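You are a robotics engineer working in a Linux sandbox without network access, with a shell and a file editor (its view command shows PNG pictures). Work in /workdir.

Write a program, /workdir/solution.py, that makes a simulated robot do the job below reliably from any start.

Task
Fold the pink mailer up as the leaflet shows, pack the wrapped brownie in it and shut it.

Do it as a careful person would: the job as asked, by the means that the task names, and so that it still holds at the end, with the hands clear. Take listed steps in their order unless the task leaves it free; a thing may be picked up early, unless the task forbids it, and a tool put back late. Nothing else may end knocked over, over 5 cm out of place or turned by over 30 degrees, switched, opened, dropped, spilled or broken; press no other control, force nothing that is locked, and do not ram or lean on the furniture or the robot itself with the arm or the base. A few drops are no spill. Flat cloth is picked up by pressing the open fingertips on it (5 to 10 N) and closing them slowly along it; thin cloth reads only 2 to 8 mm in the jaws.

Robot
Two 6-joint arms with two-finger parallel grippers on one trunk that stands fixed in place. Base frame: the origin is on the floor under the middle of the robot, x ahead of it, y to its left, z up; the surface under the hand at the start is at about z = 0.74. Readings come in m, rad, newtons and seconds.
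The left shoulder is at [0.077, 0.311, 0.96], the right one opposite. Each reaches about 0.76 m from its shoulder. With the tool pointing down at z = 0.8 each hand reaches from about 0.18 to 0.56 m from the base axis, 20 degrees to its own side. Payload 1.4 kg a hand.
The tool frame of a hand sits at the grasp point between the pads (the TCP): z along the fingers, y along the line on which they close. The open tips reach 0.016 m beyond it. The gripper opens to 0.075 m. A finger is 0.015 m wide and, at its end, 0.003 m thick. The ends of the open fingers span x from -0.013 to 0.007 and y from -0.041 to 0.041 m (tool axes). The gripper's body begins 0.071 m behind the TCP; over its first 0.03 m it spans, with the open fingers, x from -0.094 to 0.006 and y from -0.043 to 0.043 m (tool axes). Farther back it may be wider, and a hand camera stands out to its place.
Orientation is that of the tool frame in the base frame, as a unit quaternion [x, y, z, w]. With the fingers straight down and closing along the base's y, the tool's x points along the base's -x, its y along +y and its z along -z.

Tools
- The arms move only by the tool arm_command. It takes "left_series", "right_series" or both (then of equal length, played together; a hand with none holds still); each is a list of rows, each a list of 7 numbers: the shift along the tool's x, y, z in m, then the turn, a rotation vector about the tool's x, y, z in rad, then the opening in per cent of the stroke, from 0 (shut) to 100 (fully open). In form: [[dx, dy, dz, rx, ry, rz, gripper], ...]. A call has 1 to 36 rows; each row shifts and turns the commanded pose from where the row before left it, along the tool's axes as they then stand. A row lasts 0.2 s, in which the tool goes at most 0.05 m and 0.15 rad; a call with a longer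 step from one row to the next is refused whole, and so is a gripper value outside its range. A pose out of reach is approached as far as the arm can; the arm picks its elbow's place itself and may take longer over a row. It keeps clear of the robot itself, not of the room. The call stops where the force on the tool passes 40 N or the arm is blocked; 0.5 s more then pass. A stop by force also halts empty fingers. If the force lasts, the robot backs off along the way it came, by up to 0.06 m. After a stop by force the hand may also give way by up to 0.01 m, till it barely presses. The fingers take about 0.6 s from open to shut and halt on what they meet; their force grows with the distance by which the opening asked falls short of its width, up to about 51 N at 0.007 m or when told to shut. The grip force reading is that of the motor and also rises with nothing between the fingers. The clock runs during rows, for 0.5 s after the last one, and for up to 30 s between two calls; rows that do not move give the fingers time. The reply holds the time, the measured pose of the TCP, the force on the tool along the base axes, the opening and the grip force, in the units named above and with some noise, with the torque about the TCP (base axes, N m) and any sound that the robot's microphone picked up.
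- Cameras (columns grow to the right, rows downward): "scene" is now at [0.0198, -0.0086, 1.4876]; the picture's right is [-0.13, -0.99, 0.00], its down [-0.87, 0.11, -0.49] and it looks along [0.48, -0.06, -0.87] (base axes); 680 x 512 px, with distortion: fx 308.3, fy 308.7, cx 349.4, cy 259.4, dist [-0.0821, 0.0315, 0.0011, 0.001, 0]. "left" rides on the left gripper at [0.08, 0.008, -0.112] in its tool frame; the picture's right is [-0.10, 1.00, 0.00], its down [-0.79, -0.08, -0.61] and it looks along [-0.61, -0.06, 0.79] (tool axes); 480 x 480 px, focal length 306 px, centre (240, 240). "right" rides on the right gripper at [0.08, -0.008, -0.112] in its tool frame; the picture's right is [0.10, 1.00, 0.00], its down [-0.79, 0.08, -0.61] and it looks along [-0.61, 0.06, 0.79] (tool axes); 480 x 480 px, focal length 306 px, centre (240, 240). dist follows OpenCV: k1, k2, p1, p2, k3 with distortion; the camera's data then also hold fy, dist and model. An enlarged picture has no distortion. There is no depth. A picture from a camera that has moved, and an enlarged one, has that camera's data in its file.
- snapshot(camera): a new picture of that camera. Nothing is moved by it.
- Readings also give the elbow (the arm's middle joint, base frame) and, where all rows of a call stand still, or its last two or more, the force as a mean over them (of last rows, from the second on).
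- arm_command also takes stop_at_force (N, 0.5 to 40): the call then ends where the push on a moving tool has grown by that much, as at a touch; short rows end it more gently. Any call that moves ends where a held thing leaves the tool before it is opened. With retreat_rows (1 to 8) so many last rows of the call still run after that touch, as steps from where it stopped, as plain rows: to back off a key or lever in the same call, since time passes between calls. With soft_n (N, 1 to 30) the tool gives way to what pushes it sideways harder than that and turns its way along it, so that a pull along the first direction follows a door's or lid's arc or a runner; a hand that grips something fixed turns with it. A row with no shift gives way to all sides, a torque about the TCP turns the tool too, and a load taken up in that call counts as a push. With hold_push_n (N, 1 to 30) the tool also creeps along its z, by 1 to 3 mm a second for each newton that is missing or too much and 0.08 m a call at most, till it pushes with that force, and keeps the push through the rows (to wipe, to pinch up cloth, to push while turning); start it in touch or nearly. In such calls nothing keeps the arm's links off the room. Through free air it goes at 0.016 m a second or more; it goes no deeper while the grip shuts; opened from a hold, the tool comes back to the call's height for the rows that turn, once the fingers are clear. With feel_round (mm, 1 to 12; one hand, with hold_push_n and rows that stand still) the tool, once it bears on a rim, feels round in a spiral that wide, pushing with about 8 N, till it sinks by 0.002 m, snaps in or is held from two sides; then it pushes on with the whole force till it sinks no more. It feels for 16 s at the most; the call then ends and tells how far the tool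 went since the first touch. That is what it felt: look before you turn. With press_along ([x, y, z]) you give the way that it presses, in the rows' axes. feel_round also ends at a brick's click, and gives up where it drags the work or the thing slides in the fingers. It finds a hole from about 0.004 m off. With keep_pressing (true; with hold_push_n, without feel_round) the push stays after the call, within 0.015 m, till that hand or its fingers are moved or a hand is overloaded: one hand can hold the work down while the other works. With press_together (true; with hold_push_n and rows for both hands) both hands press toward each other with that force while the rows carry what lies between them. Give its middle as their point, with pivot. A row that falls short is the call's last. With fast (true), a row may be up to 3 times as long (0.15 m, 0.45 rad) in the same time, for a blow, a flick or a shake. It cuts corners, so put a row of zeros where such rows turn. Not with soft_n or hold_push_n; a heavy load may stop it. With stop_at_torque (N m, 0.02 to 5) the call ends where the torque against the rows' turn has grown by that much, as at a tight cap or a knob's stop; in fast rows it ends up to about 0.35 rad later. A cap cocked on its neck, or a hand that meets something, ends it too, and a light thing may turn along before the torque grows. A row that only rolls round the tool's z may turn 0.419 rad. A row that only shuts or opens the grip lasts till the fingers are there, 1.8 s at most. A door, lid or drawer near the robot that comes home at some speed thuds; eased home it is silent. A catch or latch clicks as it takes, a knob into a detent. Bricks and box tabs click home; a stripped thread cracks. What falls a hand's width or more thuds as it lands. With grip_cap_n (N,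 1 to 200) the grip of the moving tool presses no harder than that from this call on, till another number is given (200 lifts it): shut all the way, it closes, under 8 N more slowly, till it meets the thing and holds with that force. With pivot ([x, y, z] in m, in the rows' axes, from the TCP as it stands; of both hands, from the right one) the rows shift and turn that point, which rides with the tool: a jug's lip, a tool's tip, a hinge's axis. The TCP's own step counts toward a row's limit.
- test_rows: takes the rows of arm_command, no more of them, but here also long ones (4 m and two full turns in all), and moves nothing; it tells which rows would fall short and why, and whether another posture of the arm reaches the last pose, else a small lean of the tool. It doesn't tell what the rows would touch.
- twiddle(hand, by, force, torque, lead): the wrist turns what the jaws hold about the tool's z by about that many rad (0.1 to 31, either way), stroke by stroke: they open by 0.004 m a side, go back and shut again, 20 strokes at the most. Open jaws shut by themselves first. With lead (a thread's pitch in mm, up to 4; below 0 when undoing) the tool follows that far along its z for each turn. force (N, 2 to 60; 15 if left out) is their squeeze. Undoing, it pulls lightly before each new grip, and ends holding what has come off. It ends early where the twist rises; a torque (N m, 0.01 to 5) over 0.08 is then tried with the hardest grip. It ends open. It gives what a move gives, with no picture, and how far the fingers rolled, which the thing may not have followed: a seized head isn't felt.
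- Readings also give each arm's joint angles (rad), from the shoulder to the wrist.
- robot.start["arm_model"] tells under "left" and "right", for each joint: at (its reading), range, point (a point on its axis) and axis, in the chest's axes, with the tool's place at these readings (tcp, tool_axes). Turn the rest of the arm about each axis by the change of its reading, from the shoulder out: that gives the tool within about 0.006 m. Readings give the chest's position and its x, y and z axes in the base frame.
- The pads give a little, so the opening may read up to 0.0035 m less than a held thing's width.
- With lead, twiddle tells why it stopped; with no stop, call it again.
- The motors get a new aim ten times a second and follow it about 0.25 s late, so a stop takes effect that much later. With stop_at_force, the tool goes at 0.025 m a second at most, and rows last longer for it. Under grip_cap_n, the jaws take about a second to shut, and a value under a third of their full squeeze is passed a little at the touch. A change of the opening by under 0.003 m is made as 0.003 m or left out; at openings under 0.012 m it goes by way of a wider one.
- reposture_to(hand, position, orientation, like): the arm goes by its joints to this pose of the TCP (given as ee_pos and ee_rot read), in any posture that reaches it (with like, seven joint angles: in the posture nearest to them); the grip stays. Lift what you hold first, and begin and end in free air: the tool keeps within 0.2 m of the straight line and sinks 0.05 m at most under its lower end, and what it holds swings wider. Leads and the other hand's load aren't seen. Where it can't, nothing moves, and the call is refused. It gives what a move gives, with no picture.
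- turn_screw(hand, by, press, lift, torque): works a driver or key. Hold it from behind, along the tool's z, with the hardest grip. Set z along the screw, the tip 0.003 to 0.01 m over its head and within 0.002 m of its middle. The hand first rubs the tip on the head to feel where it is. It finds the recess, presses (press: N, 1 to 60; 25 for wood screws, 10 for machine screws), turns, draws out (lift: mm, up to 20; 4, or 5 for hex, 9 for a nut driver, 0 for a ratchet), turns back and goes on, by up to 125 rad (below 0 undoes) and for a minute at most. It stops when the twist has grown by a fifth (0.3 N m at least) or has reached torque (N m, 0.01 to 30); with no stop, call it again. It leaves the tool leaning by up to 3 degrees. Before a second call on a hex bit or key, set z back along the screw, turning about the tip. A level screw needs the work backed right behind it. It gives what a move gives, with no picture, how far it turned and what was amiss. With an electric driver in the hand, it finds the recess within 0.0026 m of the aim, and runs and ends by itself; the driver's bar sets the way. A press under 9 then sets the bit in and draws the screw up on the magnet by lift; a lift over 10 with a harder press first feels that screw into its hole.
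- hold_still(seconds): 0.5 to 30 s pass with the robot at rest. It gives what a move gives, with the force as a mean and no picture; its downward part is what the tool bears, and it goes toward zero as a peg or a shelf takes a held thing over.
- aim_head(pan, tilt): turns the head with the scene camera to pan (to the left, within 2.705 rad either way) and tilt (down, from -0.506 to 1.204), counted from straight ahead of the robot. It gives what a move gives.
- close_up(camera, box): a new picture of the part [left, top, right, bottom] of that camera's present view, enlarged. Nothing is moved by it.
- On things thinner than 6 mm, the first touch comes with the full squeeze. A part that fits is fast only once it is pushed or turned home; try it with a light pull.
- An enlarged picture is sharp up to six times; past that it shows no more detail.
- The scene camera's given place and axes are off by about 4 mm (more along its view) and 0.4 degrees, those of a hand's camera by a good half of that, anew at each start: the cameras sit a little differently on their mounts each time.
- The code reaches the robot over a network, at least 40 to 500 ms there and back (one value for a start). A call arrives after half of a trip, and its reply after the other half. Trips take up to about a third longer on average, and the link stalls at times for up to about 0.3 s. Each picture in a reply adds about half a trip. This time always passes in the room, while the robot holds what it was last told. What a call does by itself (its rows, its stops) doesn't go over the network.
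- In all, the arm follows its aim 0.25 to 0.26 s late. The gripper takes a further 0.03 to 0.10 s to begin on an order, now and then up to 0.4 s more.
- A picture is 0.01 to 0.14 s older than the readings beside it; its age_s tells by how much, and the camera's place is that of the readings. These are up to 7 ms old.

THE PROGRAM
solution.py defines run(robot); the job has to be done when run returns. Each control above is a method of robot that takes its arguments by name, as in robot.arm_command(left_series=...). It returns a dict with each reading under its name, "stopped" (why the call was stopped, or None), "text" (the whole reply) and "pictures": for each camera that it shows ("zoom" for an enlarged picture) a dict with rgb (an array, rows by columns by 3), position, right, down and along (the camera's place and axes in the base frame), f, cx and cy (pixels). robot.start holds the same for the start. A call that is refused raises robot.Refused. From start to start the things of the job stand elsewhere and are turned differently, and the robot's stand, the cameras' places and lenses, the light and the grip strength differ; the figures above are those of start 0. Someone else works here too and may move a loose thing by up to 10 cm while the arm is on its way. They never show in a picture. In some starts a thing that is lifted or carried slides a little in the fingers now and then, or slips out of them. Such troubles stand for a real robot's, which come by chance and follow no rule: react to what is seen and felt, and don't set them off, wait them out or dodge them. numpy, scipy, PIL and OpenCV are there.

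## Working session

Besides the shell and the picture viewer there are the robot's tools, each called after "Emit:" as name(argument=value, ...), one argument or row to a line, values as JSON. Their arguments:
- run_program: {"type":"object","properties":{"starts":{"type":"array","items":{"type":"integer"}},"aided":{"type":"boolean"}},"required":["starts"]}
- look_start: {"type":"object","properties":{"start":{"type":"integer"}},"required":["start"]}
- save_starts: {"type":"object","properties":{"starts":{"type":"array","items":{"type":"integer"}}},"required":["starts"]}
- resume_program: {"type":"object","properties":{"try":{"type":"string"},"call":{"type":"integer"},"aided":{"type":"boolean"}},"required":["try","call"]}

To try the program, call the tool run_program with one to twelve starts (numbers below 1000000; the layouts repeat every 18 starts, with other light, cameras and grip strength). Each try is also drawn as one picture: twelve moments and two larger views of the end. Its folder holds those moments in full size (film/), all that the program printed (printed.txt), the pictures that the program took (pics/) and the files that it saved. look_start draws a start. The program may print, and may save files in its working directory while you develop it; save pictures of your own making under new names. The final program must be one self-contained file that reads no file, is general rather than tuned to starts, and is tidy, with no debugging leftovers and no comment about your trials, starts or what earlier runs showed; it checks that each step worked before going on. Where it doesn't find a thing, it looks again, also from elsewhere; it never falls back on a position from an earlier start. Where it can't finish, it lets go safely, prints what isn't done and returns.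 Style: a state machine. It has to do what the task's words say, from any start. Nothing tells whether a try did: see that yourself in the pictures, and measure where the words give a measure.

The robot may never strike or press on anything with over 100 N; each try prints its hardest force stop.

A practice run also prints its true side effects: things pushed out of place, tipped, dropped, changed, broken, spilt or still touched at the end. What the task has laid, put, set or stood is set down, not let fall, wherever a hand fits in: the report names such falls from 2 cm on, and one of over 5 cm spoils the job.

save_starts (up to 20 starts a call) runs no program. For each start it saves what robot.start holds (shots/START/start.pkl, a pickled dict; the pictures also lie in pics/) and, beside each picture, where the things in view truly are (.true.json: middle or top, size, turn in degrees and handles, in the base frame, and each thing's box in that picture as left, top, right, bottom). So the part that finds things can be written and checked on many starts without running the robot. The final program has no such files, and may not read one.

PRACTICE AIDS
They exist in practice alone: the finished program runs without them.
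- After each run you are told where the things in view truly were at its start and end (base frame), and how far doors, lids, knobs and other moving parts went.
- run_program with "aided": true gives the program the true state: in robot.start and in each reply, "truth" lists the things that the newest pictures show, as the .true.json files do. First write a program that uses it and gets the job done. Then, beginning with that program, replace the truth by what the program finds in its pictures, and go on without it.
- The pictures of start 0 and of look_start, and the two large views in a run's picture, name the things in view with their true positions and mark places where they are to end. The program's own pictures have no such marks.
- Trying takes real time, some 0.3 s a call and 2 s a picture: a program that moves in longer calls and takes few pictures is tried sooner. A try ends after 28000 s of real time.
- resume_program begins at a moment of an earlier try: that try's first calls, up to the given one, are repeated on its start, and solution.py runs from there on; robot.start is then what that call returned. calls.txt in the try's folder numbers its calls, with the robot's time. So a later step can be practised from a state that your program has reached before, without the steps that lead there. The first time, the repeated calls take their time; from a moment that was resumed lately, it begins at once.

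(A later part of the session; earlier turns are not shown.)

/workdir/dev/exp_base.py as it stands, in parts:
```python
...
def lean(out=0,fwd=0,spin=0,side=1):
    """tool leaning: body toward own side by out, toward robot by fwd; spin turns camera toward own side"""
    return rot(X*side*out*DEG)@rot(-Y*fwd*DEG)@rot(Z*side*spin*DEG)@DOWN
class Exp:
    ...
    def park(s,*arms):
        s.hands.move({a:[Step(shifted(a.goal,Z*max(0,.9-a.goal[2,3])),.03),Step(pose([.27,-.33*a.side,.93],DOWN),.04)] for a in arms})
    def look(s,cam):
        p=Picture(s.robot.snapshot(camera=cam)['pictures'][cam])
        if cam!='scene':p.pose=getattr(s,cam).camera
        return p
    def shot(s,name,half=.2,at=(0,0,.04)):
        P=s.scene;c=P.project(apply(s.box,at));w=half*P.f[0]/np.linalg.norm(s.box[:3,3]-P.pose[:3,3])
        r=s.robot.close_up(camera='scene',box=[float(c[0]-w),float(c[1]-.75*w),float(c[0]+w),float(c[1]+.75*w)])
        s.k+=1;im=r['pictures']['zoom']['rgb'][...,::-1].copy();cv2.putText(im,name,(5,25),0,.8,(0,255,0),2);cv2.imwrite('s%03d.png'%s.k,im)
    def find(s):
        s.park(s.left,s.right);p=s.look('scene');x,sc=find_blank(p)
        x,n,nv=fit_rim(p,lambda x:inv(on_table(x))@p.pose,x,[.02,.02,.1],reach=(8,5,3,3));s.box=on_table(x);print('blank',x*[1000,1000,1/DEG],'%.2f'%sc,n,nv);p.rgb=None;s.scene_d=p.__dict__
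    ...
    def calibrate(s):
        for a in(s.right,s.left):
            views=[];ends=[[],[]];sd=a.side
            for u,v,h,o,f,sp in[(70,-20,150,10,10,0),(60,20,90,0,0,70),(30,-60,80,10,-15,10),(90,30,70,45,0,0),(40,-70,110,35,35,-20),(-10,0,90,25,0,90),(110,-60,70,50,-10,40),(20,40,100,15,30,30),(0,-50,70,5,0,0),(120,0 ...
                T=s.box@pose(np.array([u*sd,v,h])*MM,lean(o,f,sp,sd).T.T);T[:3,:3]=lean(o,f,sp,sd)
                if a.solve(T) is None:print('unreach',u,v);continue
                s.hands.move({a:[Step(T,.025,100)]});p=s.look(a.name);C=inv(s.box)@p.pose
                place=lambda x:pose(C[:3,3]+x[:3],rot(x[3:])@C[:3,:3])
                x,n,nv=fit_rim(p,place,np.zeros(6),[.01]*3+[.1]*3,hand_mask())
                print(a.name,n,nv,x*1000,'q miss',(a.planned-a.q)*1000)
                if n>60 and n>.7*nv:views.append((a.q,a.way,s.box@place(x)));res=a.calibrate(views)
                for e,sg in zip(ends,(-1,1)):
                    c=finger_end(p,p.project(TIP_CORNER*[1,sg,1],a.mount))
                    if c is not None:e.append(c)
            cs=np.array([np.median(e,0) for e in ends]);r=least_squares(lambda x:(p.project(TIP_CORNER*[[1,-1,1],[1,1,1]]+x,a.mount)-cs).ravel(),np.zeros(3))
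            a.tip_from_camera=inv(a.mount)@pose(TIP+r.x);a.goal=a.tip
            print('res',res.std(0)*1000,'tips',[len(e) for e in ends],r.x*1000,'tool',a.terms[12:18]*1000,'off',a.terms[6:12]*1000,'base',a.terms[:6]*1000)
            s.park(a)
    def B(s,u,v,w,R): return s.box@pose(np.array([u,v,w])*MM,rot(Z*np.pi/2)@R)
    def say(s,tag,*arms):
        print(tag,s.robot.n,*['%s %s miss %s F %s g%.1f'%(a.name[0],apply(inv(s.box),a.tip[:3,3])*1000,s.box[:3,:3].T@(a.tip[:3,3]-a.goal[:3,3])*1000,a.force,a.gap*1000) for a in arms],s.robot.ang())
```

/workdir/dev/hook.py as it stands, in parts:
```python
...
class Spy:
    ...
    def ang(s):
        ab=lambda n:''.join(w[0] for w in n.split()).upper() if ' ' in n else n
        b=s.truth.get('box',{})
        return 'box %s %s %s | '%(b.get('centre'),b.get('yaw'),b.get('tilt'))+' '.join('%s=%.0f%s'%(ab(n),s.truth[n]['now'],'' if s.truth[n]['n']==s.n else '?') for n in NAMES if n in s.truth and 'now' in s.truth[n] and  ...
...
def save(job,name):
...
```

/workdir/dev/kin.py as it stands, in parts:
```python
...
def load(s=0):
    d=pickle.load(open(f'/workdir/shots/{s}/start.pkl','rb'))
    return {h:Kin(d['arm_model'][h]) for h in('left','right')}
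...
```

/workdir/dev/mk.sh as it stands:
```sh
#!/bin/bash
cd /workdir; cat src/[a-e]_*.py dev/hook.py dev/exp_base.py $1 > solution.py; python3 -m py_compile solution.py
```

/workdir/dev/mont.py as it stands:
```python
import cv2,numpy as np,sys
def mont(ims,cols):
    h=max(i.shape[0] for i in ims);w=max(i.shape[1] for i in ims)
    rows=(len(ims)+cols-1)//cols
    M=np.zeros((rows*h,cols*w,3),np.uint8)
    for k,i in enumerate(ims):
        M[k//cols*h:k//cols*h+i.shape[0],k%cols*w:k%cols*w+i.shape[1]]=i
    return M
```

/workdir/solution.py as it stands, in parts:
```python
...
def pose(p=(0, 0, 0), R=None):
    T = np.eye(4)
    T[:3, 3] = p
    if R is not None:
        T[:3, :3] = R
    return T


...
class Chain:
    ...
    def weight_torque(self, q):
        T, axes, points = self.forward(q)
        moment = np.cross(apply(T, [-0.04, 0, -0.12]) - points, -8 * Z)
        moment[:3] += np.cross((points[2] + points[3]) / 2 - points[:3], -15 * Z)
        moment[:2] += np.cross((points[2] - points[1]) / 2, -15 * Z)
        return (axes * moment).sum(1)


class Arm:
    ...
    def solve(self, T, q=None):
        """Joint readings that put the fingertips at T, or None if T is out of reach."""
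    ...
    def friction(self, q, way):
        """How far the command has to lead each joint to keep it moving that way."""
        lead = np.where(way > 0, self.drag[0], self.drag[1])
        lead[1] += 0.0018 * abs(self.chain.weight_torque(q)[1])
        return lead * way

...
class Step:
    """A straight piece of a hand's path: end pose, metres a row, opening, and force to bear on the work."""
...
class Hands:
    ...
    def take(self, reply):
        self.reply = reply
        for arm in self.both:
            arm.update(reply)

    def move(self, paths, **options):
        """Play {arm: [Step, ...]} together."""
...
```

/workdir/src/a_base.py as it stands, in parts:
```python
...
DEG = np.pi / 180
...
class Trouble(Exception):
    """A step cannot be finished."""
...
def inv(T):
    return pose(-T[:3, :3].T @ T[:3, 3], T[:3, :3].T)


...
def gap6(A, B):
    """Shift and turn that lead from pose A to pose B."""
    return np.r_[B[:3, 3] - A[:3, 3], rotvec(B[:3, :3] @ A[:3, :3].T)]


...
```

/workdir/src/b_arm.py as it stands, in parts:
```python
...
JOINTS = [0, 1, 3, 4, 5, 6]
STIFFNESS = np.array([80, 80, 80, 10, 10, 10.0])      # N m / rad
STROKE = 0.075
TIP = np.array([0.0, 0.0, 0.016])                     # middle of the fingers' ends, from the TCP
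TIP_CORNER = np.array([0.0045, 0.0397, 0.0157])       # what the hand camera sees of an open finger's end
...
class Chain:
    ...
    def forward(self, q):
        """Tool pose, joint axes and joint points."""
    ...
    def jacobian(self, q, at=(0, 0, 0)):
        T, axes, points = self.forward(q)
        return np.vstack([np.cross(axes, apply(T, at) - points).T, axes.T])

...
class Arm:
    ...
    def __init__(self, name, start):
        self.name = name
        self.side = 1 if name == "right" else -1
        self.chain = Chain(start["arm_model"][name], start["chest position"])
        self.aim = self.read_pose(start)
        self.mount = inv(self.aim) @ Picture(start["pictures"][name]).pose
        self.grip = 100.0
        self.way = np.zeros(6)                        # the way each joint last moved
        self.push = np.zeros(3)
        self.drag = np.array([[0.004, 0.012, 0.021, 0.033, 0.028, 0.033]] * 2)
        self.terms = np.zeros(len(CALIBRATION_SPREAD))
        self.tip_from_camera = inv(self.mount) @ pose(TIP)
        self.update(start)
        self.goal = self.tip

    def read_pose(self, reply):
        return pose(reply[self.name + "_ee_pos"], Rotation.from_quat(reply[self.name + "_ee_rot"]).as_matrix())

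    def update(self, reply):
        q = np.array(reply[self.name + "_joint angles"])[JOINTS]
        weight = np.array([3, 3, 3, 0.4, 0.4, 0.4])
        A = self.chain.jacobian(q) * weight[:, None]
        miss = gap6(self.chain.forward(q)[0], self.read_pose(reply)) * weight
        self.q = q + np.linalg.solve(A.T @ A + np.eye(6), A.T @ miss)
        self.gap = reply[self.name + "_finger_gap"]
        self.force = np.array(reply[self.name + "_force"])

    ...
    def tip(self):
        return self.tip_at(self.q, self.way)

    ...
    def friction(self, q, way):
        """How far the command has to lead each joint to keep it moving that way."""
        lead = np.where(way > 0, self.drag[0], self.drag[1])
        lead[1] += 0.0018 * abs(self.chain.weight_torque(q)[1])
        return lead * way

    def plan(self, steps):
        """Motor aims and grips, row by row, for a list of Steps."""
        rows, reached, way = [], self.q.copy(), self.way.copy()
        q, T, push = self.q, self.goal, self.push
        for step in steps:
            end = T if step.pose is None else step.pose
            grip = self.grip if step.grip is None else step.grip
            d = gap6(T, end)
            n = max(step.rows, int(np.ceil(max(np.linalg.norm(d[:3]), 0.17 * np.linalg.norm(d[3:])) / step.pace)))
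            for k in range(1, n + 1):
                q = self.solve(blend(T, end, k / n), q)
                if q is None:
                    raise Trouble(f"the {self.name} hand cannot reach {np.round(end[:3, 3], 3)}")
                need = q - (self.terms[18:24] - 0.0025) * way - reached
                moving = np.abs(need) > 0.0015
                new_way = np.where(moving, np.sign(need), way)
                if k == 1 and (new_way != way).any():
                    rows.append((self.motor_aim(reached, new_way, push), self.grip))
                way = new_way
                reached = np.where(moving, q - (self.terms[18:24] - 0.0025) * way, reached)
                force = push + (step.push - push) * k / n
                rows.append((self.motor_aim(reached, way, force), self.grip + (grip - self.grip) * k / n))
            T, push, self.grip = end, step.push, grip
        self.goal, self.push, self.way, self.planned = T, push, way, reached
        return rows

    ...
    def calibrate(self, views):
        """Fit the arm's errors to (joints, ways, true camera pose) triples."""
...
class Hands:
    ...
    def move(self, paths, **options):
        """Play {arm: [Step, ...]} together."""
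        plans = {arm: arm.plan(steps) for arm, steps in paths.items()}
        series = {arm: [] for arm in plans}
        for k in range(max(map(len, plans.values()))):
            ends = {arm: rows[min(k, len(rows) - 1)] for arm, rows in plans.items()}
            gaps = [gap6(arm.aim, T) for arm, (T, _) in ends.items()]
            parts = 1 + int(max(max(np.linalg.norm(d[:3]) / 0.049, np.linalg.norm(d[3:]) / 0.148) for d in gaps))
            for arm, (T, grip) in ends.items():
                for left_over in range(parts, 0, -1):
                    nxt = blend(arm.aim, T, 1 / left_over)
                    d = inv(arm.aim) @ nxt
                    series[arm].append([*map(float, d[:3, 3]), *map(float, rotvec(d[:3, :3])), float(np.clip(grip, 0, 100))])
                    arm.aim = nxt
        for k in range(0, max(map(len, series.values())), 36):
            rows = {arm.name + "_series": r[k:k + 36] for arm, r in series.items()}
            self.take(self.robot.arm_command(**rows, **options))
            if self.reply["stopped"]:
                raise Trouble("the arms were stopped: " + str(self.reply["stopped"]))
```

Emit:
run_program(
  starts=[5],
  aided=true,
)

```text
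start 5: the program ran to its end; ended at 319 s after 128 calls; force stops 0; side effects: none; picture: runs/005_start5/film.png
truly, at the start (base frame, m): pink mailer middle [0.341, 0.004, 0.741], turned -85.0 degrees; wrapped brownie middle [0.446, -0.252, 0.754], turned -179.0 degrees; pink mailer inside top [0.345, 0.005, 0.743], turned -85.0 degrees; pink mailer left outer wall middle [0.33, 0.121, 0.741], turned to -0.0 degrees (shut 90.0, open 0.0); pink mailer left wall top middle [0.327, 0.153, 0.741], turned to 0.0 degrees (shut 90.0, open 0.0); pink mailer left front ear middle [0.247, 0.106, 0.741], turned to -0.0 degrees (shut 90.0, open 0.0); pink mailer left inner wall middle [0.324, 0.185, 0.741], turned to 0.0 degrees (shut 90.0, open 0.0); pink mailer left back ear middle [0.415, 0.121, 0.741], turned to 0.0 degrees (shut 90.0, open 0.0); pink mailer front wall middle [0.256, -0.003, 0.741], turned to 0.0 degrees (shut 90.0, open 0.0); pink mailer back wall middle [0.426, 0.012, 0.741], turned to -0.0 degrees (shut 90.0, open 0.0); pink mailer left lid wing middle [0.501, 0.117, 0.741], turned to 0.0 degrees (shut 90.0, open 0.0); pink mailer lid middle [0.509, 0.02, 0.741], turned to -0.0 degrees (shut 90.0, open 0.0); pink mailer right outer wall middle [0.351, -0.113, 0.741], turned to -0.0 degrees (shut 90.0, open 0.0); pink mailer right front ear middle [0.267, -0.113, 0.741], turned to -0.0 degrees (shut 90.0, open 0.0); pink mailer right back ear middle [0.434, -0.098, 0.741], turned to 0.0 degrees (shut 90.0, open 0.0); pink mailer right wall top middle [0.354, -0.145, 0.741], turned to 0.0 degrees (shut 90.0, open 0.0)
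truly, at the end (base frame, m): pink mailer middle [0.341, 0.004, 0.741], turned -85.0 degrees; wrapped brownie middle [0.446, -0.252, 0.754], turned -179.0 degrees; pink mailer inside top [0.345, 0.005, 0.743], turned -85.0 degrees; pink mailer right front ear middle [0.267, -0.113, 0.741], turned to -0.0 degrees (shut 90.0, open 0.0); pink mailer right inner wall middle [0.357, -0.177, 0.741], turned to 0.0 degrees (shut 90.0, open 0.0); pink mailer right wall top middle [0.354, -0.145, 0.741], turned to 0.0 degrees (shut 90.0, open 0.0); pink mailer right outer wall middle [0.351, -0.113, 0.741], turned to -0.0 degrees (shut 90.0, open 0.0); pink mailer front wall middle [0.256, -0.003, 0.741], turned to 0.0 degrees (shut 90.0, open 0.0); pink mailer right back ear middle [0.434, -0.098, 0.741], turned to 0.0 degrees (shut 90.0, open 0.0); pink mailer left inner wall middle [0.324, 0.185, 0.741], turned to 0.0 degrees (shut 90.0, open 0.0); pink mailer left wall top middle [0.327, 0.153, 0.741], turned to 0.0 degrees (shut 90.0, open 0.0); pink mailer back wall middle [0.426, 0.012, 0.741], turned to -0.0 degrees (shut 90.0, open 0.0); pink mailer left outer wall middle [0.33, 0.121, 0.741], turned to -0.0 degrees (shut 90.0, open 0.0); pink mailer right lid wing middle [0.519, -0.078, 0.741], turned to 0.0 degrees (shut 90.0, open 0.0); pink mailer left front ear middle [0.247, 0.106, 0.741], turned to -0.0 degrees (shut 90.0, open 0.0); pink mailer left back ear middle [0.415, 0.121, 0.741], turned to 0.0 degrees (shut 90.0, open 0.0)
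truly, parts that move: pink mailer left outer wall turns from 90 (shut) to 0 (open) degrees: -0 at the start, -0 to -0 on the way, -0 at the end; pink mailer left wall top turns from 90 (shut) to 0 (open) degrees: 0 at the start, 0 to 0 on the way, 0 at the end; pink mailer left front ear turns from 90 (shut) to 0 (open) degrees: -0 at the start, -0 to -0 on the way, -0 at the end; pink mailer left inner wall turns from 90 (shut) to 0 (open) degrees: 0 at the start, 0 to 0 on the way, 0 at the end; pink mailer left back ear turns from 90 (shut) to 0 (open) degrees: 0 at the start, 0 to 0 on the way, 0 at the end; pink mailer front wall turns from 90 (shut) to 0 (open) degrees: 0 at the start, 0 to 0 on the way, 0 at the end; pink mailer back wall turns from 90 (shut) to 0 (open) degrees: -0 at the start, -0 to -0 on the way, -0 at the end; pink mailer left lid wing turns from 90 (shut) to 0 (open) degrees: 0 at the start, 0 to 0 on the way, 0 at the end
04, 0.741] -85.0 0 | 
touch 60 0 0 w-8 105 r [168.1 -76.6  -0.5] miss [-1.9  3.4  7.5] F [-5.3  1.1 12.2] g0.0 box [0.341, 0.004, 0.741] -85.0 0 | 
touch 60 0 0 w-12 106 r [169.8 -75.9  -0.8] miss [-0.2  4.1 11.2] F [-5.6 -3.9 13.2] g0.0 box [0.341, 0.004, 0.741] -85.0 0 | 
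touch 30 0 90 w4 109 r [170.9 -82.1   2.4] miss [ 0.9 -2.1 -1.6] F [0.  0.  8.2] g0.0 box [0.341, 0.004, 0.741] -85.0 0 | 
touch 30 0 90 w0 110 r [169.9 -81.1   2.5] miss [-0.1 -1.1  2.5] F [-1.5  0.  11.3] g0.0 box [0.341, 0.004, 0.741] -85.0 0 | 
touch 30 0 90 w-4 111 r [169.3 -82.3   2.3] miss [-0.7 -2.3  6.3] F [-1.4 -3.1 17.2] g0.0 box [0.341, 0.004, 0.741] -85.0 0 | 
touch 30 0 90 w-8 112 r [171.8 -80.5   1.6] miss [ 1.8 -0.5  9.6] F [-3.8 -7.4 25.6] g0.0 box [0.341, 0.004, 0.741] -85.0 0 | 
touch 30 0 90 w-12 113 r [172.1 -82.   -0.4] miss [ 2.1 -2.  11.6] F [-4.4 -8.1 30.2] g0.0 box [0.341, 0.004, 0.741] -85.0 0 | 
touch 45 0 90 w4 116 r [169.8 -83.5   3.5] miss [-0.2 -3.5 -0.5] F [ 1.  -0.5  8.3] g0.0 box [0.341, 0.004, 0.741] -85.0 0 | 
touch 45 0 90 w0 117 r [168.1 -82.9   3.7] miss [-1.9 -2.9  3.7] F [ 0.4 -3.5 12. ] g0.0 box [0.341, 0.004, 0.741] -85.0 0 | 
touch 45 0 90 w-4 118 r [169.  -84.    3.1] miss [-1.  -4.   7.1] F [-1.7 -5.1 17.8] g0.0 box [0.341, 0.004, 0.741] -85.0 0 | 
touch 45 0 90 w-8 119 r [170.7 -82.    2.7] miss [ 0.7 -2.  10.7] F [-3.3 -8.7 26.9] g0.0 box [0.341, 0.004, 0.741] -85.0 0 | 
touch 45 0 90 w-12 120 r [170.6 -83.1   1.6] miss [ 0.6 -3.1 13.6] F [ -2.4 -11.   30.5] g0.0 box [0.341, 0.004, 0.741] -85.0 0 | 
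   >> 122 ["right hand out of reach, approached as far as the arm can: row 9 (row 9: the arm would meet the robot's body; short by 0.002 m and 0.07 rad)"]
   >> 123 ["right hand out of reach, approached as far as the arm can: row 12 (row 12: the arm would meet the robot's body; short by 0.014 m and 0.035 rad)"]
touch 0 30 0 w4 123 r [155.3 -79.   71. ] miss [-14.7   1.   67. ] F [ 0.8 -1.9  5.7] g0.0 box [0.341, 0.004, 0.741] -85.0 0 | 
touch 0 30 0 w0 124 r [153.6 -78.3  68.4] miss [-16.4   1.7  68.4] F [-0.2 -0.3  6.7] g0.0 box [0.341, 0.004, 0.741] -85.0 0 | 
touch 0 30 0 w-4 125 r [136.1 -74.1  75.1] miss [-33.9   5.9  79.1] F [ 0.8 -2.5  6.2] g0.0 box [0.341, 0.004, 0.741] -85.0 0 | 
touch 0 30 0 w-8 126 r [136.3 -73.3  70.7] miss [-33.7   6.7  78.7] F [ 1.1 -2.5  4.9] g0.0 box [0.341, 0.004, 0.741] -85.0 0 | 
touch 0 30 0 w-12 127 r [135.  -72.5  67. ] miss [-35.    7.5  79. ] F [-0.1 -2.5  5.9] g0.0 box [0.341, 0.004, 0.741] -85.0 0 |
```

```bash
cd /workdir; sed 's/box \[.*//' runs/005_start5/printed.txt | cut -c1-200 | awk 'NR<=24 && !/^(left|right) /{print} NR>24 && NR<=64 && NR%2==0{print} NR>64 && NR<=80 {print} NR<=11 && /^right /{print}'
```

```text
blank [343.1   2.  -85.1] 0.94 516 552
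right 316 316 [ -5.8   3.7  -2.5   4.4  -7.6 -64. ] q miss [ -1.5  -4.7   4.1   5.5  -9.  -12.3]
right 188 197 [ -0.7  -0.2   1.2   5.7 -11.3  24.4] q miss [  1.2  -6.7   4.3 -15.5  -6.4  -5.7]
right 157 162 [ -2.9   1.1  -0.1   5.3   2.2 -31. ] q miss [ -3.7 -14.3   0.    0.   -2.7   8. ]
right 177 182 [ 3.6 -3.4  1.4 -3.5 19.2 -5.6] q miss [  2.6  -5.7  -1.7 -12.7 -19.3  17.3]
right 303 335 [  4.1  -0.6   0.7  -7.2   1.5 -17.5] q miss [  2.2  -0.4  -2.5 -31.9  23.6   5.5]
right 190 193 [  2.6  -1.   -0.1  -1.9 -10.4   1.5] q miss [  0.9  -1.   -2.1   5.9  -7.4 -12.3]
right 278 287 [  1.2  -1.2  -0.3  11.1 -15.6   7. ] q miss [ -3.2  -5.2  -3.3 -14.   -3.2 -23. ]
right 217 222 [  1.5  -0.1  -0.2   3.  -19.4 -12.9] q miss [-2.5 -2.3 -1.1  3.6 24.4 -4.3]
right 143 148 [ -0.3  -2.3   2.  -10.6  -6.3   0.5] q miss [ -2.5  -2.7  -0.3 -12.3   2.  -10.3]
right 152 153 [ 2.8 -1.8 -0.1 -6.8  6.2  1.5] q miss [ -1.2  -9.1   0.5   6.9  -5.9 -12.2]
res [0.9 0.9 0.4 6.4 3.  6.9] tips [4, 6] [ 2.1 -1.2 -0.6] tool [-2.1  2.5  0.1 -3.7  1.2  0.6] off [-3.1 26.8  2.9 -3.8 25.5 49. ] base [  0.8  -0.8  -1.7  11.6 -26.8  -0.3]
res [0.6 0.7 0.6 5.7 4.1 5.7] tips [5, 5] [ 1.  -0.3 -4.5] tool [-0.9  0.3  4.1  1.9 -0.4 -0.8] off [ -3.9   9.3 -10.4 -51.1 -15.7  24.5] base [-11.9  -1.   -1.8   2.4 -10.4   0.4]
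== ckpt cal call 45 t 129.9
0.006 dq [ 24. -59.  24.  45. -12.  18.] miss [-1.9 -9.   1.9 14.2  8.1 19.4] [-5.2 -0.5 -2.3]
0.003 dq [ 74. -79.  89. -38.   6.  62.] miss [  0.5 -12.6   0.7  12.1  12.9  18.4] [ 1.7 -0.7 -4.9]
0.012 dq [-15.  70. -53. -31.   3.   6.] miss [-3.8  0.8 -2.3 14.9 11.4 13. ] [ 2.5 -0.3 -2. ]
0.006 dq [-70. -29.  50. -26. -11. -64.] miss [ -4.1 -13.    2.2  13.8   8.1  12.4] [-0.6  2.1 -4.1]
0.003 dq [ 37. -90.  93. -25.  -8.  17.] miss [ -0.1 -13.5  -0.4  13.9   9.2  18.8] [ 2.   0.1 -4.9]
0.012 dq [  90.  -35. -137.  149.   11.   88.] miss [  0.4 -10.    1.7   6.2   7.8  17.5] [-1.4 -1.2 -3.5]
0.006 dq [-23.  32. -66.  32.  -7. -17.] miss [-6.  10.2  3.9 13.2  7.  12.7] [-4.5  0.6 -2.1]
0.003 dq [ 10.  41. -71.  25.  -6. -10.] miss [-0.2  1.8 -0.1 14.3  6.5 15.5] [-3.8 -0.   0.3]
0.012 dq [  62.  204. -176.  -52.   12.   54.] miss [ 1.1  4.1  1.  15.9 14.3 17.6] [ 4.   0.6 -2.1]
0.006 dq [ 53. -42. -33.  52.   9.  47.] miss [  0.9 -10.8   3.7  15.9  13.4  14.3] [-2.7 -2.6 -3.1]
0.003 dq [ -26.  167.  -24. -116. -151.  -28.] miss [-5.2  4.6  1.7 13.1  4.3 15.6] [ 1.1  2.9 -1.5]
0.012 dq [   3.   93. -212.  188.   -6.  -18.] miss [ -0.2   1.3   0.4 -12.    9.6  15.9] [1.8 1.9 0.1]
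0.006 dq [  80.  -47.  213. -162.    2.   65.] miss [ -0.7 -15.7  -0.7  10.6  11.6  16.4] [ 1.3 -0.9 -5.6]
0.003 dq [ -75.   61.  -94.  152.  -11. -103.] miss [-6.   3.1 -0.6  8.7  5.1 13.7] [-3.8  1.1 -0.8]
0.012 dq [-164.  -79.    1.  188. -147. -178.] miss [ -4.1 -13.9   8.2   6.5  -2.    4.3] [-1.   0.5 -2.7]
0.006 dq [ 148. -228.  223. -209.  227.  203.] miss [ -0.2 -12.1   2.1   9.    2.8  12.5] [-0.  -0.1 -4.1]
0.003 dq [ 128. -248.  237. -106.  193.  135.] miss [ -0.3 -16.9  -1.5  11.    8.2  17.2] [ 2.   0.1 -5.3]
0.012 dq [ -22.  -35.  145. -142. -165.  -10.] miss [ -7.7 -11.7   0.2  -0.9  -9.   11.8] [-2.7 -0.4 -4.6]
0.006 dq [  66.  -54.   28. -193.   70.  141.] miss [  1.2 -18.7  -6.3   1.1   8.8  11.8] [ 0.1 -0.5 -5.9]
0.003 dq [146. -98.  58. -26. 184. 162.] miss [  1.1 -15.3  -1.2  12.5   8.3  18.3] [-3.4 -2.  -4.3]
touch 0 0 0 w4 88 r [166.4 -81.9   1.5] miss [-3.6 -1.9 -2.5] F [-0.5  0.8  4.4] g0.0 
touch 0 0 0 w0 89 r [171.3 -79.3  -1. ] miss [ 1.3  0.7 -1. ] F [-0.1  1.6  8.1] g0.0 
touch 0 0 0 w-4 90 r [170.1 -82.8  -1.7] miss [ 0.1 -2.8  2.3] F [-8.4 -5.4  7.5] g0.0 
touch 0 0 0 w-8 91 r [169.8 -79.8  -1.2] miss [-0.2  0.2  6.8] F [-0.2  1.4 14.1] g0.0 
touch 0 0 0 w-12 92 r [168.7 -79.8  -1.3] miss [-1.3  0.2 10.7] F [-0.9 -1.6 18. ] g0.0 
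touch 30 0 0 w4 95 r [169.5 -82.1   1.8] miss [-0.5 -2.1 -2.2] F [0.5 1.  4.5] g0.0 
touch 30 0 0 w0 96 r [168.5 -73.6   0.4] miss [-1.5  6.4  0.4] F [-3.7  0.8  4.3] g0.0 
touch 30 0 0 w-4 97 r [167.5 -68.6   0.2] miss [-2.5 11.4  4.2] F [ 2.9 -0.9 10. ] g0.0 
touch 30 0 0 w-8 98 r [168.  -69.1  -0.7] miss [-2.  10.9  7.3] F [ 1.7 -0.4 13.8] g0.0 
touch 30 0 0 w-12 99 r [169.6 -68.1  -0.9] miss [-0.4 11.9 11.1] F [ 2.1 -5.5 19. ] g0.0 
touch 60 0 0 w4 102 r [171.9 -75.2   0.9] miss [ 1.9  4.8 -3.1] F [-4.8  0.8  5.8] g0.0 
touch 60 0 0 w0 103 r [168.3 -77.2   1.8] miss [-1.7  2.8  1.8] F [-5.2 -0.5  8.9] g0.0 
touch 60 0 0 w-4 104 r [169.1 -76.2  -0.1] miss [-0.9  3.8  3.9] F [-3.8  1.5 11.3] g0.0 
touch 60 0 0 w-8 105 r [168.1 -76.6  -0.5] miss [-1.9  3.4  7.5] F [-5.3  1.1 12.2] g0.0 
touch 60 0 0 w-12 106 r [169.8 -75.9  -0.8] miss [-0.2  4.1 11.2] F [-5.6 -3.9 13.2] g0.0 
touch 30 0 90 w4 109 r [170.9 -82.1   2.4] miss [ 0.9 -2.1 -1.6] F [0.  0.  8.2] g0.0 
```

```bash
cd /workdir
cat > dev/e.py <<'E'
def run(robot):
    s=Exp(robot);rg=np.random.default_rng(1);log=[];s.park(s.left,s.right)
    for a in s.hands.both:a.drag=np.array([[.004,.016,.019,.019,.018,.016]]*2)
    for k in range(60):
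        if k%4==0:
            while 1:
                c=np.array([rg.uniform(.3,.46),rg.uniform(.1,.22),rg.uniform(.83,.9)]);o=np.array([rg.uniform(0,45),rg.uniform(-10,15),rg.uniform(-20,60)])
                if all(a.solve(pose((c+[.03,-.03,0])*[1,-a.side,1],lean(*(o-[8,8,0]),a.side))) is not None for a in s.hands.both):break
        pace=[.025,.003,.006,.012][k%4];p=c+rg.uniform(-.02,.02,3);oo=o+rg.uniform(-5,5,3)
        q0=[a.q for a in s.hands.both]
        try:s.hands.move({a:[Step(pose(p*[1,-a.side,1],lean(*oo,a.side)),pace)] for a in s.hands.both})
        except Trouble as e:print(e);break
        q1=[a.q for a in s.hands.both];s.hands.take(s.robot.hold_still(seconds=1))
        for a,x,y in zip(s.hands.both,q0,q1):log.append((a.name,pace,x,a.planned,a.way,a.friction(a.planned,a.way),y,a.q,a.chain.weight_torque(a.q)))
    pickle.dump(log,open('log.pkl','wb'))
E
dev/mk.sh dev/e.py
```

```text
(no output)
```

Emit:
run_program(
  starts=[5,7],
  aided=true,
)

```text
start 5: the program ran to its end; ended at 248 s after 121 calls; force stops 0; side effects: none; picture: runs/006_start5/film.png
truly, at the start (base frame, m): pink mailer middle [0.341, 0.004, 0.741], turned -85.0 degrees; wrapped brownie middle [0.446, -0.252, 0.754], turned -179.0 degrees; pink mailer inside top [0.345, 0.005, 0.743], turned -85.0 degrees; pink mailer left outer wall middle [0.33, 0.121, 0.741], turned to -0.0 degrees (shut 90.0, open 0.0); pink mailer left wall top middle [0.327, 0.153, 0.741], turned to 0.0 degrees (shut 90.0, open 0.0); pink mailer left front ear middle [0.247, 0.106, 0.741], turned to -0.0 degrees (shut 90.0, open 0.0); pink mailer left inner wall middle [0.324, 0.185, 0.741], turned to 0.0 degrees (shut 90.0, open 0.0); pink mailer left back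 ear middle [0.415, 0.121, 0.741], turned to 0.0 degrees (shut 90.0, open 0.0); pink mailer front wall middle [0.256, -0.003, 0.741], turned to 0.0 degrees (shut 90.0, open 0.0); pink mailer back wall middle [0.426, 0.012, 0.741], turned to -0.0 degrees (shut 90.0, open 0.0); pink mailer left lid wing middle [0.501, 0.117, 0.741], turned to 0.0 degrees (shut 90.0, open 0.0); pink mailer lid middle [0.509, 0.02, 0.741], turned to -0.0 degrees (shut 90.0, open 0.0); pink mailer right outer wall middle [0.351, -0.113, 0.741], turned to -0.0 degrees (shut 90.0, open 0.0); pink mailer right front ear middle [0.267, -0.113, 0.741], turned to -0.0 degrees (shut 90.0, open 0.0); pink mailer right back ear middle [0.434, -0.098, 0.741], turned to 0.0 degrees (shut 90.0, open 0.0); pink mailer right wall top middle [0.354, -0.145, 0.741], turned to 0.0 degrees (shut 90.0, open 0.0)
truly, at the end (base frame, m): pink mailer middle [0.341, 0.004, 0.741], turned -85.0 degrees; wrapped brownie middle [0.446, -0.252, 0.754], turned -179.0 degrees; pink mailer inside top [0.345, 0.005, 0.743], turned -85.0 degrees; pink mailer left inner wall middle [0.324, 0.185, 0.741], turned to 0.0 degrees (shut 90.0, open 0.0); pink mailer left wall top middle [0.327, 0.153, 0.741], turned to 0.0 degrees (shut 90.0, open 0.0); pink mailer right inner wall middle [0.357, -0.177, 0.741], turned to 0.0 degrees (shut 90.0, open 0.0); pink mailer right wall top middle [0.354, -0.145, 0.741], turned to 0.0 degrees (shut 90.0, open 0.0); pink mailer left outer wall middle [0.33, 0.121, 0.741], turned to -0.0 degrees (shut 90.0, open 0.0); pink mailer right front ear middle [0.267, -0.113, 0.741], turned to -0.0 degrees (shut 90.0, open 0.0); pink mailer right outer wall middle [0.351, -0.113, 0.741],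 turned to -0.0 degrees (shut 90.0, open 0.0); pink mailer left front ear middle [0.247, 0.106, 0.741], turned to -0.0 degrees (shut 90.0, open 0.0); pink mailer left back ear middle [0.415, 0.121, 0.741], turned to 0.0 degrees (shut 90.0, open 0.0); pink mailer right back ear middle [0.434, -0.098, 0.741], turned to 0.0 degrees (shut 90.0, open 0.0); pink mailer front wall middle [0.256, -0.003, 0.741], turned to 0.0 degrees (shut 90.0, open 0.0); pink mailer back wall middle [0.426, 0.012, 0.741], turned to -0.0 degrees (shut 90.0, open 0.0); pink mailer left lid wing middle [0.501, 0.117, 0.741], turned to 0.0 degrees (shut 90.0, open 0.0)
truly, parts that move: pink mailer left outer wall turns from 90 (shut) to 0 (open) degrees: -0 at the start, -0 to -0 on the way, -0 at the end; pink mailer left wall top turns from 90 (shut) to 0 (open) degrees: 0 at the start, 0 to 0 on the way, 0 at the end; pink mailer left front ear turns from 90 (shut) to 0 (open) degrees: -0 at the start, -0 to -0 on the way, -0 at the end; pink mailer left inner wall turns from 90 (shut) to 0 (open) degrees: 0 at the start, 0 to 0 on the way, 0 at the end; pink mailer left back ear turns from 90 (shut) to 0 (open) degrees: 0 at the start, 0 to 0 on the way, 0 at the end; pink mailer front wall turns from 90 (shut) to 0 (open) degrees: 0 at the start, 0 to 0 on the way, 0 at the end; pink mailer back wall turns from 90 (shut) to 0 (open) degrees: -0 at the start, -0 to -0 on the way, -0 at the end; pink mailer left lid wing turns from 90 (shut) to 0 (open) degrees: 0 at the start, 0 to 0 on the way, 0 at the end

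start 7: the program ran to its end; ended at 252 s after 121 calls; force stops 0; side effects: none; picture: runs/006_start7/film.png
truly, at the start (base frame, m): pink mailer middle [0.411, 0.009, 0.741], turned -97.0 degrees; wrapped brownie middle [0.539, -0.218, 0.754], turned -10.0 degrees; pink mailer inside top [0.414, 0.008, 0.743], turned -97.0 degrees; pink mailer left front ear middle [0.341, 0.128, 0.741], turned to -0.0 degrees (shut 90.0, open 0.0); pink mailer front wall middle [0.326, 0.02, 0.741], turned to 0.0 degrees (shut 90.0, open 0.0); pink mailer left outer wall middle [0.425, 0.125, 0.741], turned to -0.0 degrees (shut 90.0, open 0.0); pink mailer left wall top middle [0.43, 0.157, 0.741], turned to 0.0 degrees (shut 90.0, open 0.0); pink mailer left inner wall middle [0.434, 0.189, 0.741], turned to 0.0 degrees (shut 90.0, open 0.0); pink mailer left back ear middle [0.508, 0.107, 0.741], turned to 0.0 degrees (shut 90.0, open 0.0); pink mailer right front ear middle [0.313, -0.089, 0.741], turned to -0.0 degrees (shut 90.0, open 0.0); pink mailer back wall middle [0.495, -0.002, 0.741], turned to -0.0 degrees (shut 90.0, open 0.0); pink mailer right outer wall middle [0.396, -0.108, 0.741], turned to -0.0 degrees (shut 90.0, open 0.0); pink mailer right wall top middle [0.391, -0.14, 0.741], turned to 0.0 degrees (shut 90.0, open 0.0); pink mailer left lid wing middle [0.592, 0.085, 0.741], turned to 0.0 degrees (shut 90.0, open 0.0); pink mailer right back ear middle [0.48, -0.111, 0.741], turned to 0.0 degrees (shut 90.0, open 0.0); pink mailer lid middle [0.579, -0.013, 0.741], turned to -0.0 degrees (shut 90.0, open 0.0)
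truly, at the end (base frame, m): pink mailer middle [0.411, 0.009, 0.741], turned -97.0 degrees; wrapped brownie middle [0.539, -0.218, 0.754], turned -10.0 degrees; pink mailer inside top [0.414, 0.008, 0.743], turned -97.0 degrees; pink mailer left front ear middle [0.341, 0.128, 0.741], turned to -0.0 degrees (shut 90.0, open 0.0); pink mailer right front ear middle [0.313, -0.089, 0.741], turned to -0.0 degrees (shut 90.0, open 0.0); pink mailer right inner wall middle [0.387, -0.171, 0.741], turned to 0.0 degrees (shut 90.0, open 0.0); pink mailer right wall top middle [0.391, -0.14, 0.741], turned to 0.0 degrees (shut 90.0, open 0.0); pink mailer right outer wall middle [0.396, -0.108, 0.741], turned to -0.0 degrees (shut 90.0, open 0.0); pink mailer left wall top middle [0.43, 0.157, 0.741], turned to 0.0 degrees (shut 90.0, open 0.0); pink mailer left inner wall middle [0.434, 0.189, 0.741], turned to 0.0 degrees (shut 90.0, open 0.0); pink mailer left outer wall middle [0.425, 0.125, 0.741], turned to -0.0 degrees (shut 90.0, open 0.0); pink mailer front wall middle [0.326, 0.02, 0.741], turned to 0.0 degrees (shut 90.0, open 0.0); pink mailer right back ear middle [0.48, -0.111, 0.741], turned to 0.0 degrees (shut 90.0, open 0.0); pink mailer left back ear middle [0.508, 0.107, 0.741], turned to 0.0 degrees (shut 90.0, open 0.0); pink mailer back wall middle [0.495, -0.002, 0.741], turned to -0.0 degrees (shut 90.0, open 0.0); pink mailer right lid wing middle [0.567, -0.11, 0.741], turned to 0.0 degrees (shut 90.0, open 0.0)
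truly, parts that move: pink mailer left front ear turns from 90 (shut) to 0 (open) degrees: -0 at the start, -0 to -0 on the way, -0 at the end; pink mailer front wall turns from 90 (shut) to 0 (open) degrees: 0 at the start, 0 to 0 on the way, 0 at the end; pink mailer left outer wall turns from 90 (shut) to 0 (open) degrees: -0 at the start, -0 to -0 on the way, -0 at the end; pink mailer left wall top turns from 90 (shut) to 0 (open) degrees: 0 at the start, 0 to 0 on the way, 0 at the end; pink mailer left inner wall turns from 90 (shut) to 0 (open) degrees: 0 at the start, 0 to 0 on the way, 0 at the end; pink mailer left back ear turns from 90 (shut) to 0 (open) degrees: 0 at the start, 0 to 0 on the way, 0 at the end; pink mailer right front ear turns from 90 (shut) to 0 (open) degrees: -0 at the start, -0 to -0 on the way, -0 at the end; pink mailer back wall turns from 90 (shut) to 0 (open) degrees: -0 at the start, -0 to -0 on the way, -0 at the end
```

```bash
cd /workdir; cat > dev/fr.py <<'E'
import pickle,glob,numpy as np
np.set_printoptions(precision=1,suppress=True,linewidth=200)
for f in sorted(glob.glob('/workdir/runs/00[67]*/log.pkl')):
  log=pickle.load(open(f,'rb'))
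  for h in('left','right'):
    L=[l for l in log if l[0]==h];pace,q0,pl,way,fr,q1,q2,tau=[np.array([l[i] for l in L]) for i in range(1,9)]
    for j in range(6):
        k=((pl-q0)[:,j]*way[:,j]>.03);s=way[k,j];e=(pl+fr-q2)[k,j]*1000;t=tau[k,j];t=t-t.mean() if j in(1,2) else t*0
        A=np.c_[s,s*0+1,s*t,t,s*(pace[k]-.003)*100];x=np.linalg.lstsq(A,e,rcond=None)[0]
        print(f[-16:-8],h[0],j,k.sum(),'fric,bias,f*tau,tau,pace',x,'res %.1f'%(e-A@x).std(),'taumean %.1f'%tau[k,j].mean(),'settle',np.array([((q2-q1)[k,j]*s)[pace[k]==p].mean()*1000 for p in(.003,.006,.012,.025)]))
E
python3 dev/fr.py
```

```text
6_start5 l 0 52 fric,bias,f*tau,tau,pace [ 6.6  3.1  0.   0.  -0.9] res 2.4 taumean 0.0 settle [0.9 0.8 0.4 0.1]
6_start5 l 1 49 fric,bias,f*tau,tau,pace [21.9 -3.5  2.3 -0.1  0.4] res 2.6 taumean 6.1 settle [0.7 1.1 1.6 0.9]
6_start5 l 2 49 fric,bias,f*tau,tau,pace [19.2 -1.   4.  -1.2  0.6] res 3.7 taumean 3.6 settle [1.4 1.4 2.1 2.1]
6_start5 l 3 49 fric,bias,f*tau,tau,pace [17.7 -4.3  0.   0.   0.7] res 4.5 taumean 0.1 settle [ 2.2  5.8 10.6  9.2]
6_start5 l 4 40 fric,bias,f*tau,tau,pace [20.5  1.   0.   0.  -0.1] res 2.3 taumean 0.2 settle [ 2.   4.2  7.1 11.4]
6_start5 l 5 49 fric,bias,f*tau,tau,pace [15.1  1.   0.   0.  -0.2] res 2.5 taumean -0.0 settle [ 1.9  4.8  7.3 17.6]
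6_start5 r 0 52 fric,bias,f*tau,tau,pace [ 6.9  2.6  0.   0.  -0.8] res 2.2 taumean 0.0 settle [0.7 0.3 0.2 0.6]
6_start5 r 1 49 fric,bias,f*tau,tau,pace [26.1 -6.4  2.2 -0.4 -0.5] res 2.6 taumean 6.1 settle [1.3 0.4 0.9 1.4]
6_start5 r 2 49 fric,bias,f*tau,tau,pace [19.1 -0.5 -0.9 -0.4 -1.3] res 3.0 taumean 3.6 settle [1.4 1.3 1.9 2.6]
6_start5 r 3 49 fric,bias,f*tau,tau,pace [18.9 -2.   0.   0.   0. ] res 3.2 taumean 0.1 settle [ 2.8  4.  10.8  9.7]
6_start5 r 4 40 fric,bias,f*tau,tau,pace [19.9  1.   0.   0.  -0.3] res 2.1 taumean 0.2 settle [ 2.4  3.6  6.9 10.9]
6_start5 r 5 49 fric,bias,f*tau,tau,pace [15.5  2.9  0.   0.   0.8] res 2.6 taumean -0.0 settle [ 2.2  3.   7.1 16.6]
6_start7 l 0 52 fric,bias,f*tau,tau,pace [ 7.6  1.5  0.   0.  -0.9] res 3.1 taumean 0.0 settle [0.8 0.9 0.3 0.7]
6_start7 l 1 49 fric,bias,f*tau,tau,pace [24.8 -2.1  2.7 -1.2 -0.1] res 4.0 taumean 6.0 settle [0.2 1.2 1.5 0.9]
6_start7 l 2 49 fric,bias,f*tau,tau,pace [19.5 -4.7  7.1  0.4 -0.5] res 4.3 taumean 3.6 settle [0.8 1.3 2.5 1.2]
6_start7 l 3 47 fric,bias,f*tau,tau,pace [21.  -1.8  0.   0.  -0.5] res 5.1 taumean 0.1 settle [ 2.3  4.8 11.6 10.2]
6_start7 l 4 40 fric,bias,f*tau,tau,pace [19.3  0.2  0.   0.   0.2] res 2.6 taumean 0.2 settle [ 2.   4.2  7.4 11.2]
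6_start7 l 5 49 fric,bias,f*tau,tau,pace [13.4  1.   0.   0.   1. ] res 3.7 taumean -0.0 settle [ 2.8  4.2  7.5 17.4]
6_start7 r 0 52 fric,bias,f*tau,tau,pace [ 7.1  2.4  0.   0.  -1.2] res 3.1 taumean 0.0 settle [0.9 0.7 0.6 0.6]
6_start7 r 1 49 fric,bias,f*tau,tau,pace [24.  -4.   2.1 -0.9  0. ] res 3.6 taumean 6.1 settle [0.4 0.4 1.5 0.7]
6_start7 r 2 49 fric,bias,f*tau,tau,pace [15.8 -0.3  0.9 -0.3 -1.4] res 4.9 taumean 3.6 settle [1.5 1.1 1.8 1.1]
6_start7 r 3 51 fric,bias,f*tau,tau,pace [24.1 -2.3  0.   0.  -0.9] res 4.6 taumean 0.1 settle [ 3.5  3.8 11.2 10.4]
6_start7 r 4 41 fric,bias,f*tau,tau,pace [18.8  0.4  0.   0.  -0.2] res 2.4 taumean 0.2 settle [ 2.4  3.6  7.4 11.9]
6_start7 r 5 50 fric,bias,f*tau,tau,pace [13.5  2.   0.   0.   0.1] res 4.0 taumean -0.0 settle [ 2.5  3.8  6.7 18.9]
```

```bash
cd /workdir; python3 - <<'E'
import re
s=open('src/b_arm.py').read()
s=s.replace("self.drag = np.array([[0.004, 0.012, 0.021, 0.033, 0.028, 0.033]] * 2)","self.drag = np.array(DRAG)")
s=s.replace("STROKE = 0.075\n","DRAG = [[0.009, 0.006, 0.017, 0.017, 0.020, 0.016],   # rad that friction holds a joint back, moving up\n        [0.004, 0.013, 0.019, 0.022, 0.019, 0.013]]   # and down\nSTROKE = 0.075\n")
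s=s.replace("0.0018 * abs","0.0023 * abs").replace("np.abs(need) > 0.0015","np.abs(need) > 0.002")
s=s.replace('''    def update(self, reply):
        q = np.array(reply[self.name + "_joint angles"])[JOINTS]
        weight = np.array([3, 3, 3, 0.4, 0.4, 0.4])
        A = self.chain.jacobian(q) * weight[:, None]
        miss = gap6(self.chain.forward(q)[0], self.read_pose(reply)) * weight
        self.q = q + np.linalg.solve(A.T @ A + np.eye(6), A.T @ miss)
''','''    def refine(self, q, T, trust):
        """Joint angles near q that agree with the tool pose T."""
        weight = np.array([1, 1, 1, 0.15, 0.15, 0.15]) * trust
        A = self.chain.jacobian(q) * weight[:, None]
        self.q = q + np.linalg.solve(A.T @ A + np.eye(6), A.T @ (gap6(self.chain.forward(q)[0], T) * weight))

    def learn(self):
        """After a move through free air, correct the friction of the joints that moved."""
        short = (self.planned - self.q) * self.way
        for j in np.nonzero((self.travel > 0.015) & (np.abs(short) < 0.02))[0]:
            self.drag[int(self.way[j] < 0), j] += 0.2 * (short[j] - 0.001)

    def update(self, reply):
        self.refine(np.array(reply[self.name + "_joint angles"])[JOINTS], self.read_pose(reply), 3)
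''')
s=s.replace('''        q, T, push = self.q, self.goal, self.push
''','''        q, T, push, turned = self.q, self.goal, self.push, self.q
''').replace('''                way = new_way
''','''                turned, way = np.where(new_way != way, reached, turned), new_way
''').replace('''        self.goal, self.push, self.way, self.planned = T, push, way, reached
''','''        self.goal, self.push, self.way = T, push, way
        self.planned, self.travel = reached, np.abs(reached - turned)
''')
s=s.replace('''            if self.reply["stopped"]:
                raise Trouble("the arms were stopped: " + str(self.reply["stopped"]))
''','''            if self.reply["stopped"] or "out of reach" in self.reply["text"]:
                raise Trouble("the arms were stopped: " + str(self.reply["stopped"]))

    def glide(self, paths):
        """Move through free air, come to rest, and learn from where the arms end."""
        self.move({arm: steps + [Step(push=steps[-1].push, rows=2)] for arm, steps in paths.items()})
        for arm in paths:
            arm.learn()

    def place(self, paths, within=0.001):
        """Glide, then correct until the fingertips are where they should be."""
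        self.glide(paths)
        for _ in range(3):
            off = [arm for arm in paths if np.linalg.norm(arm.tip[:3, 3] - arm.goal[:3, 3]) > within]
            if off:
                self.move({arm: [Step(rows=2)] for arm in off})
''')
open('src/b_arm.py','w').write(s)
s=open('dev/exp_base.py').read()
s=s.replace("if cam!='scene':p.pose=getattr(s,cam).camera","if cam!='scene':a=getattr(s,cam);a.refine(a.q,p.pose@inv(a.mount),30);p.pose=a.camera")
s=s.replace("s.hands.move({a:[Step(T,.025,100)]})","s.hands.glide({a:[Step(T,.025,100),Step()]})")
s=s.replace("                print(a.name,n,nv,x*1000,'q miss',(a.planned-a.q)*1000)\n","")
s=s.replace("s.robot.ang())","s.robot.ang().split('|')[1] if not box else s.robot.ang())").replace("def say(s,tag,*arms):","def say(s,tag,*arms,box=False):")
s+='''    def hold(s,a,u,v,R,g=0,F=10):
        s.hands.move({a:[Step(s.B(u,v,110,R),.03,g)]});s.hands.place({a:[Step(s.B(u,v,12,R),.015)]});s.hands.move({a:[Step(s.B(u,v,2,R),.004),Step(push=-F*Z,rows=2)]})
'''
open('dev/exp_base.py','w').write(s)
E
cat > dev/e.py <<'E'
def run(robot):
    s=Exp(robot);s.find();s.calibrate();save(s,'cal')
    L,R=s.left,s.right;H=s.hands
    s.hold(L,-10,0,lean(25,side=-1));s.say('hold',L,box=1);save(s,'held')
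    O=lean(30)
    def F(u,v,w,O=O,g=100): return s.B(u,v,w,O)@pose([0,g/100*.0375,0])
    H.move({R:[Step(F(220,0,60),.03,100)]});H.place({R:[Step(F(217,0,8),.01)]});H.move({R:[Step(F(217,0,0),.003,push=-2*Z)]});s.say('down',R)
    for u,w in[(212,1),(208,1),(205,1),(203,4),(202,8),(200,14),(196,22)]:
        H.move({R:[Step(F(u,0,w),.002)]});s.say('in %d %d'%(u,w),R,box=1);
        if w in(4,22):s.shot('in%d'%w)
    for a in(20,40,60):
        H.move({R:[Step(F(88+100*np.cos(a*DEG),0,100*np.sin(a*DEG)),.005)]});s.say('arc %d'%a,R,box=1);s.shot('arc')
    H.move({R:[Step(F(240,0,100),.01)]});s.say('rel',R,box=1)
    H.take(s.robot.hold_still(seconds=5));s.say('rel',R,box=1);s.shot('rel')
E
dev/mk.sh dev/e.py; cat > dev/show.py <<'E'
import sys,glob,os;sys.path.insert(0,'/workdir/dev')
from mont import *
d=sys.argv[1] if len(sys.argv)>1 and sys.argv[1]!='-' else sorted(glob.glob('/workdir/runs/*'))[-1]
f=sorted(glob.glob(d+'/s[0-9]*.png'))
if len(sys.argv)>2:f=eval('f[%s]'%sys.argv[2])
if f:
    c=2 if len(f)<=4 else 3 if len(f)<=9 else 4;w=min(600,1440//c)
    cv2.imwrite('/workdir/view/a.png',mont([cv2.resize(i,(w,w*3//4),interpolation=cv2.INTER_AREA) for i in map(cv2.imread,f)],c))
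print(d,len(f))
if len(sys.argv)<=2:print(open(d+'/printed.txt').read()[:-1300])
E
```

```text
(no output)
```

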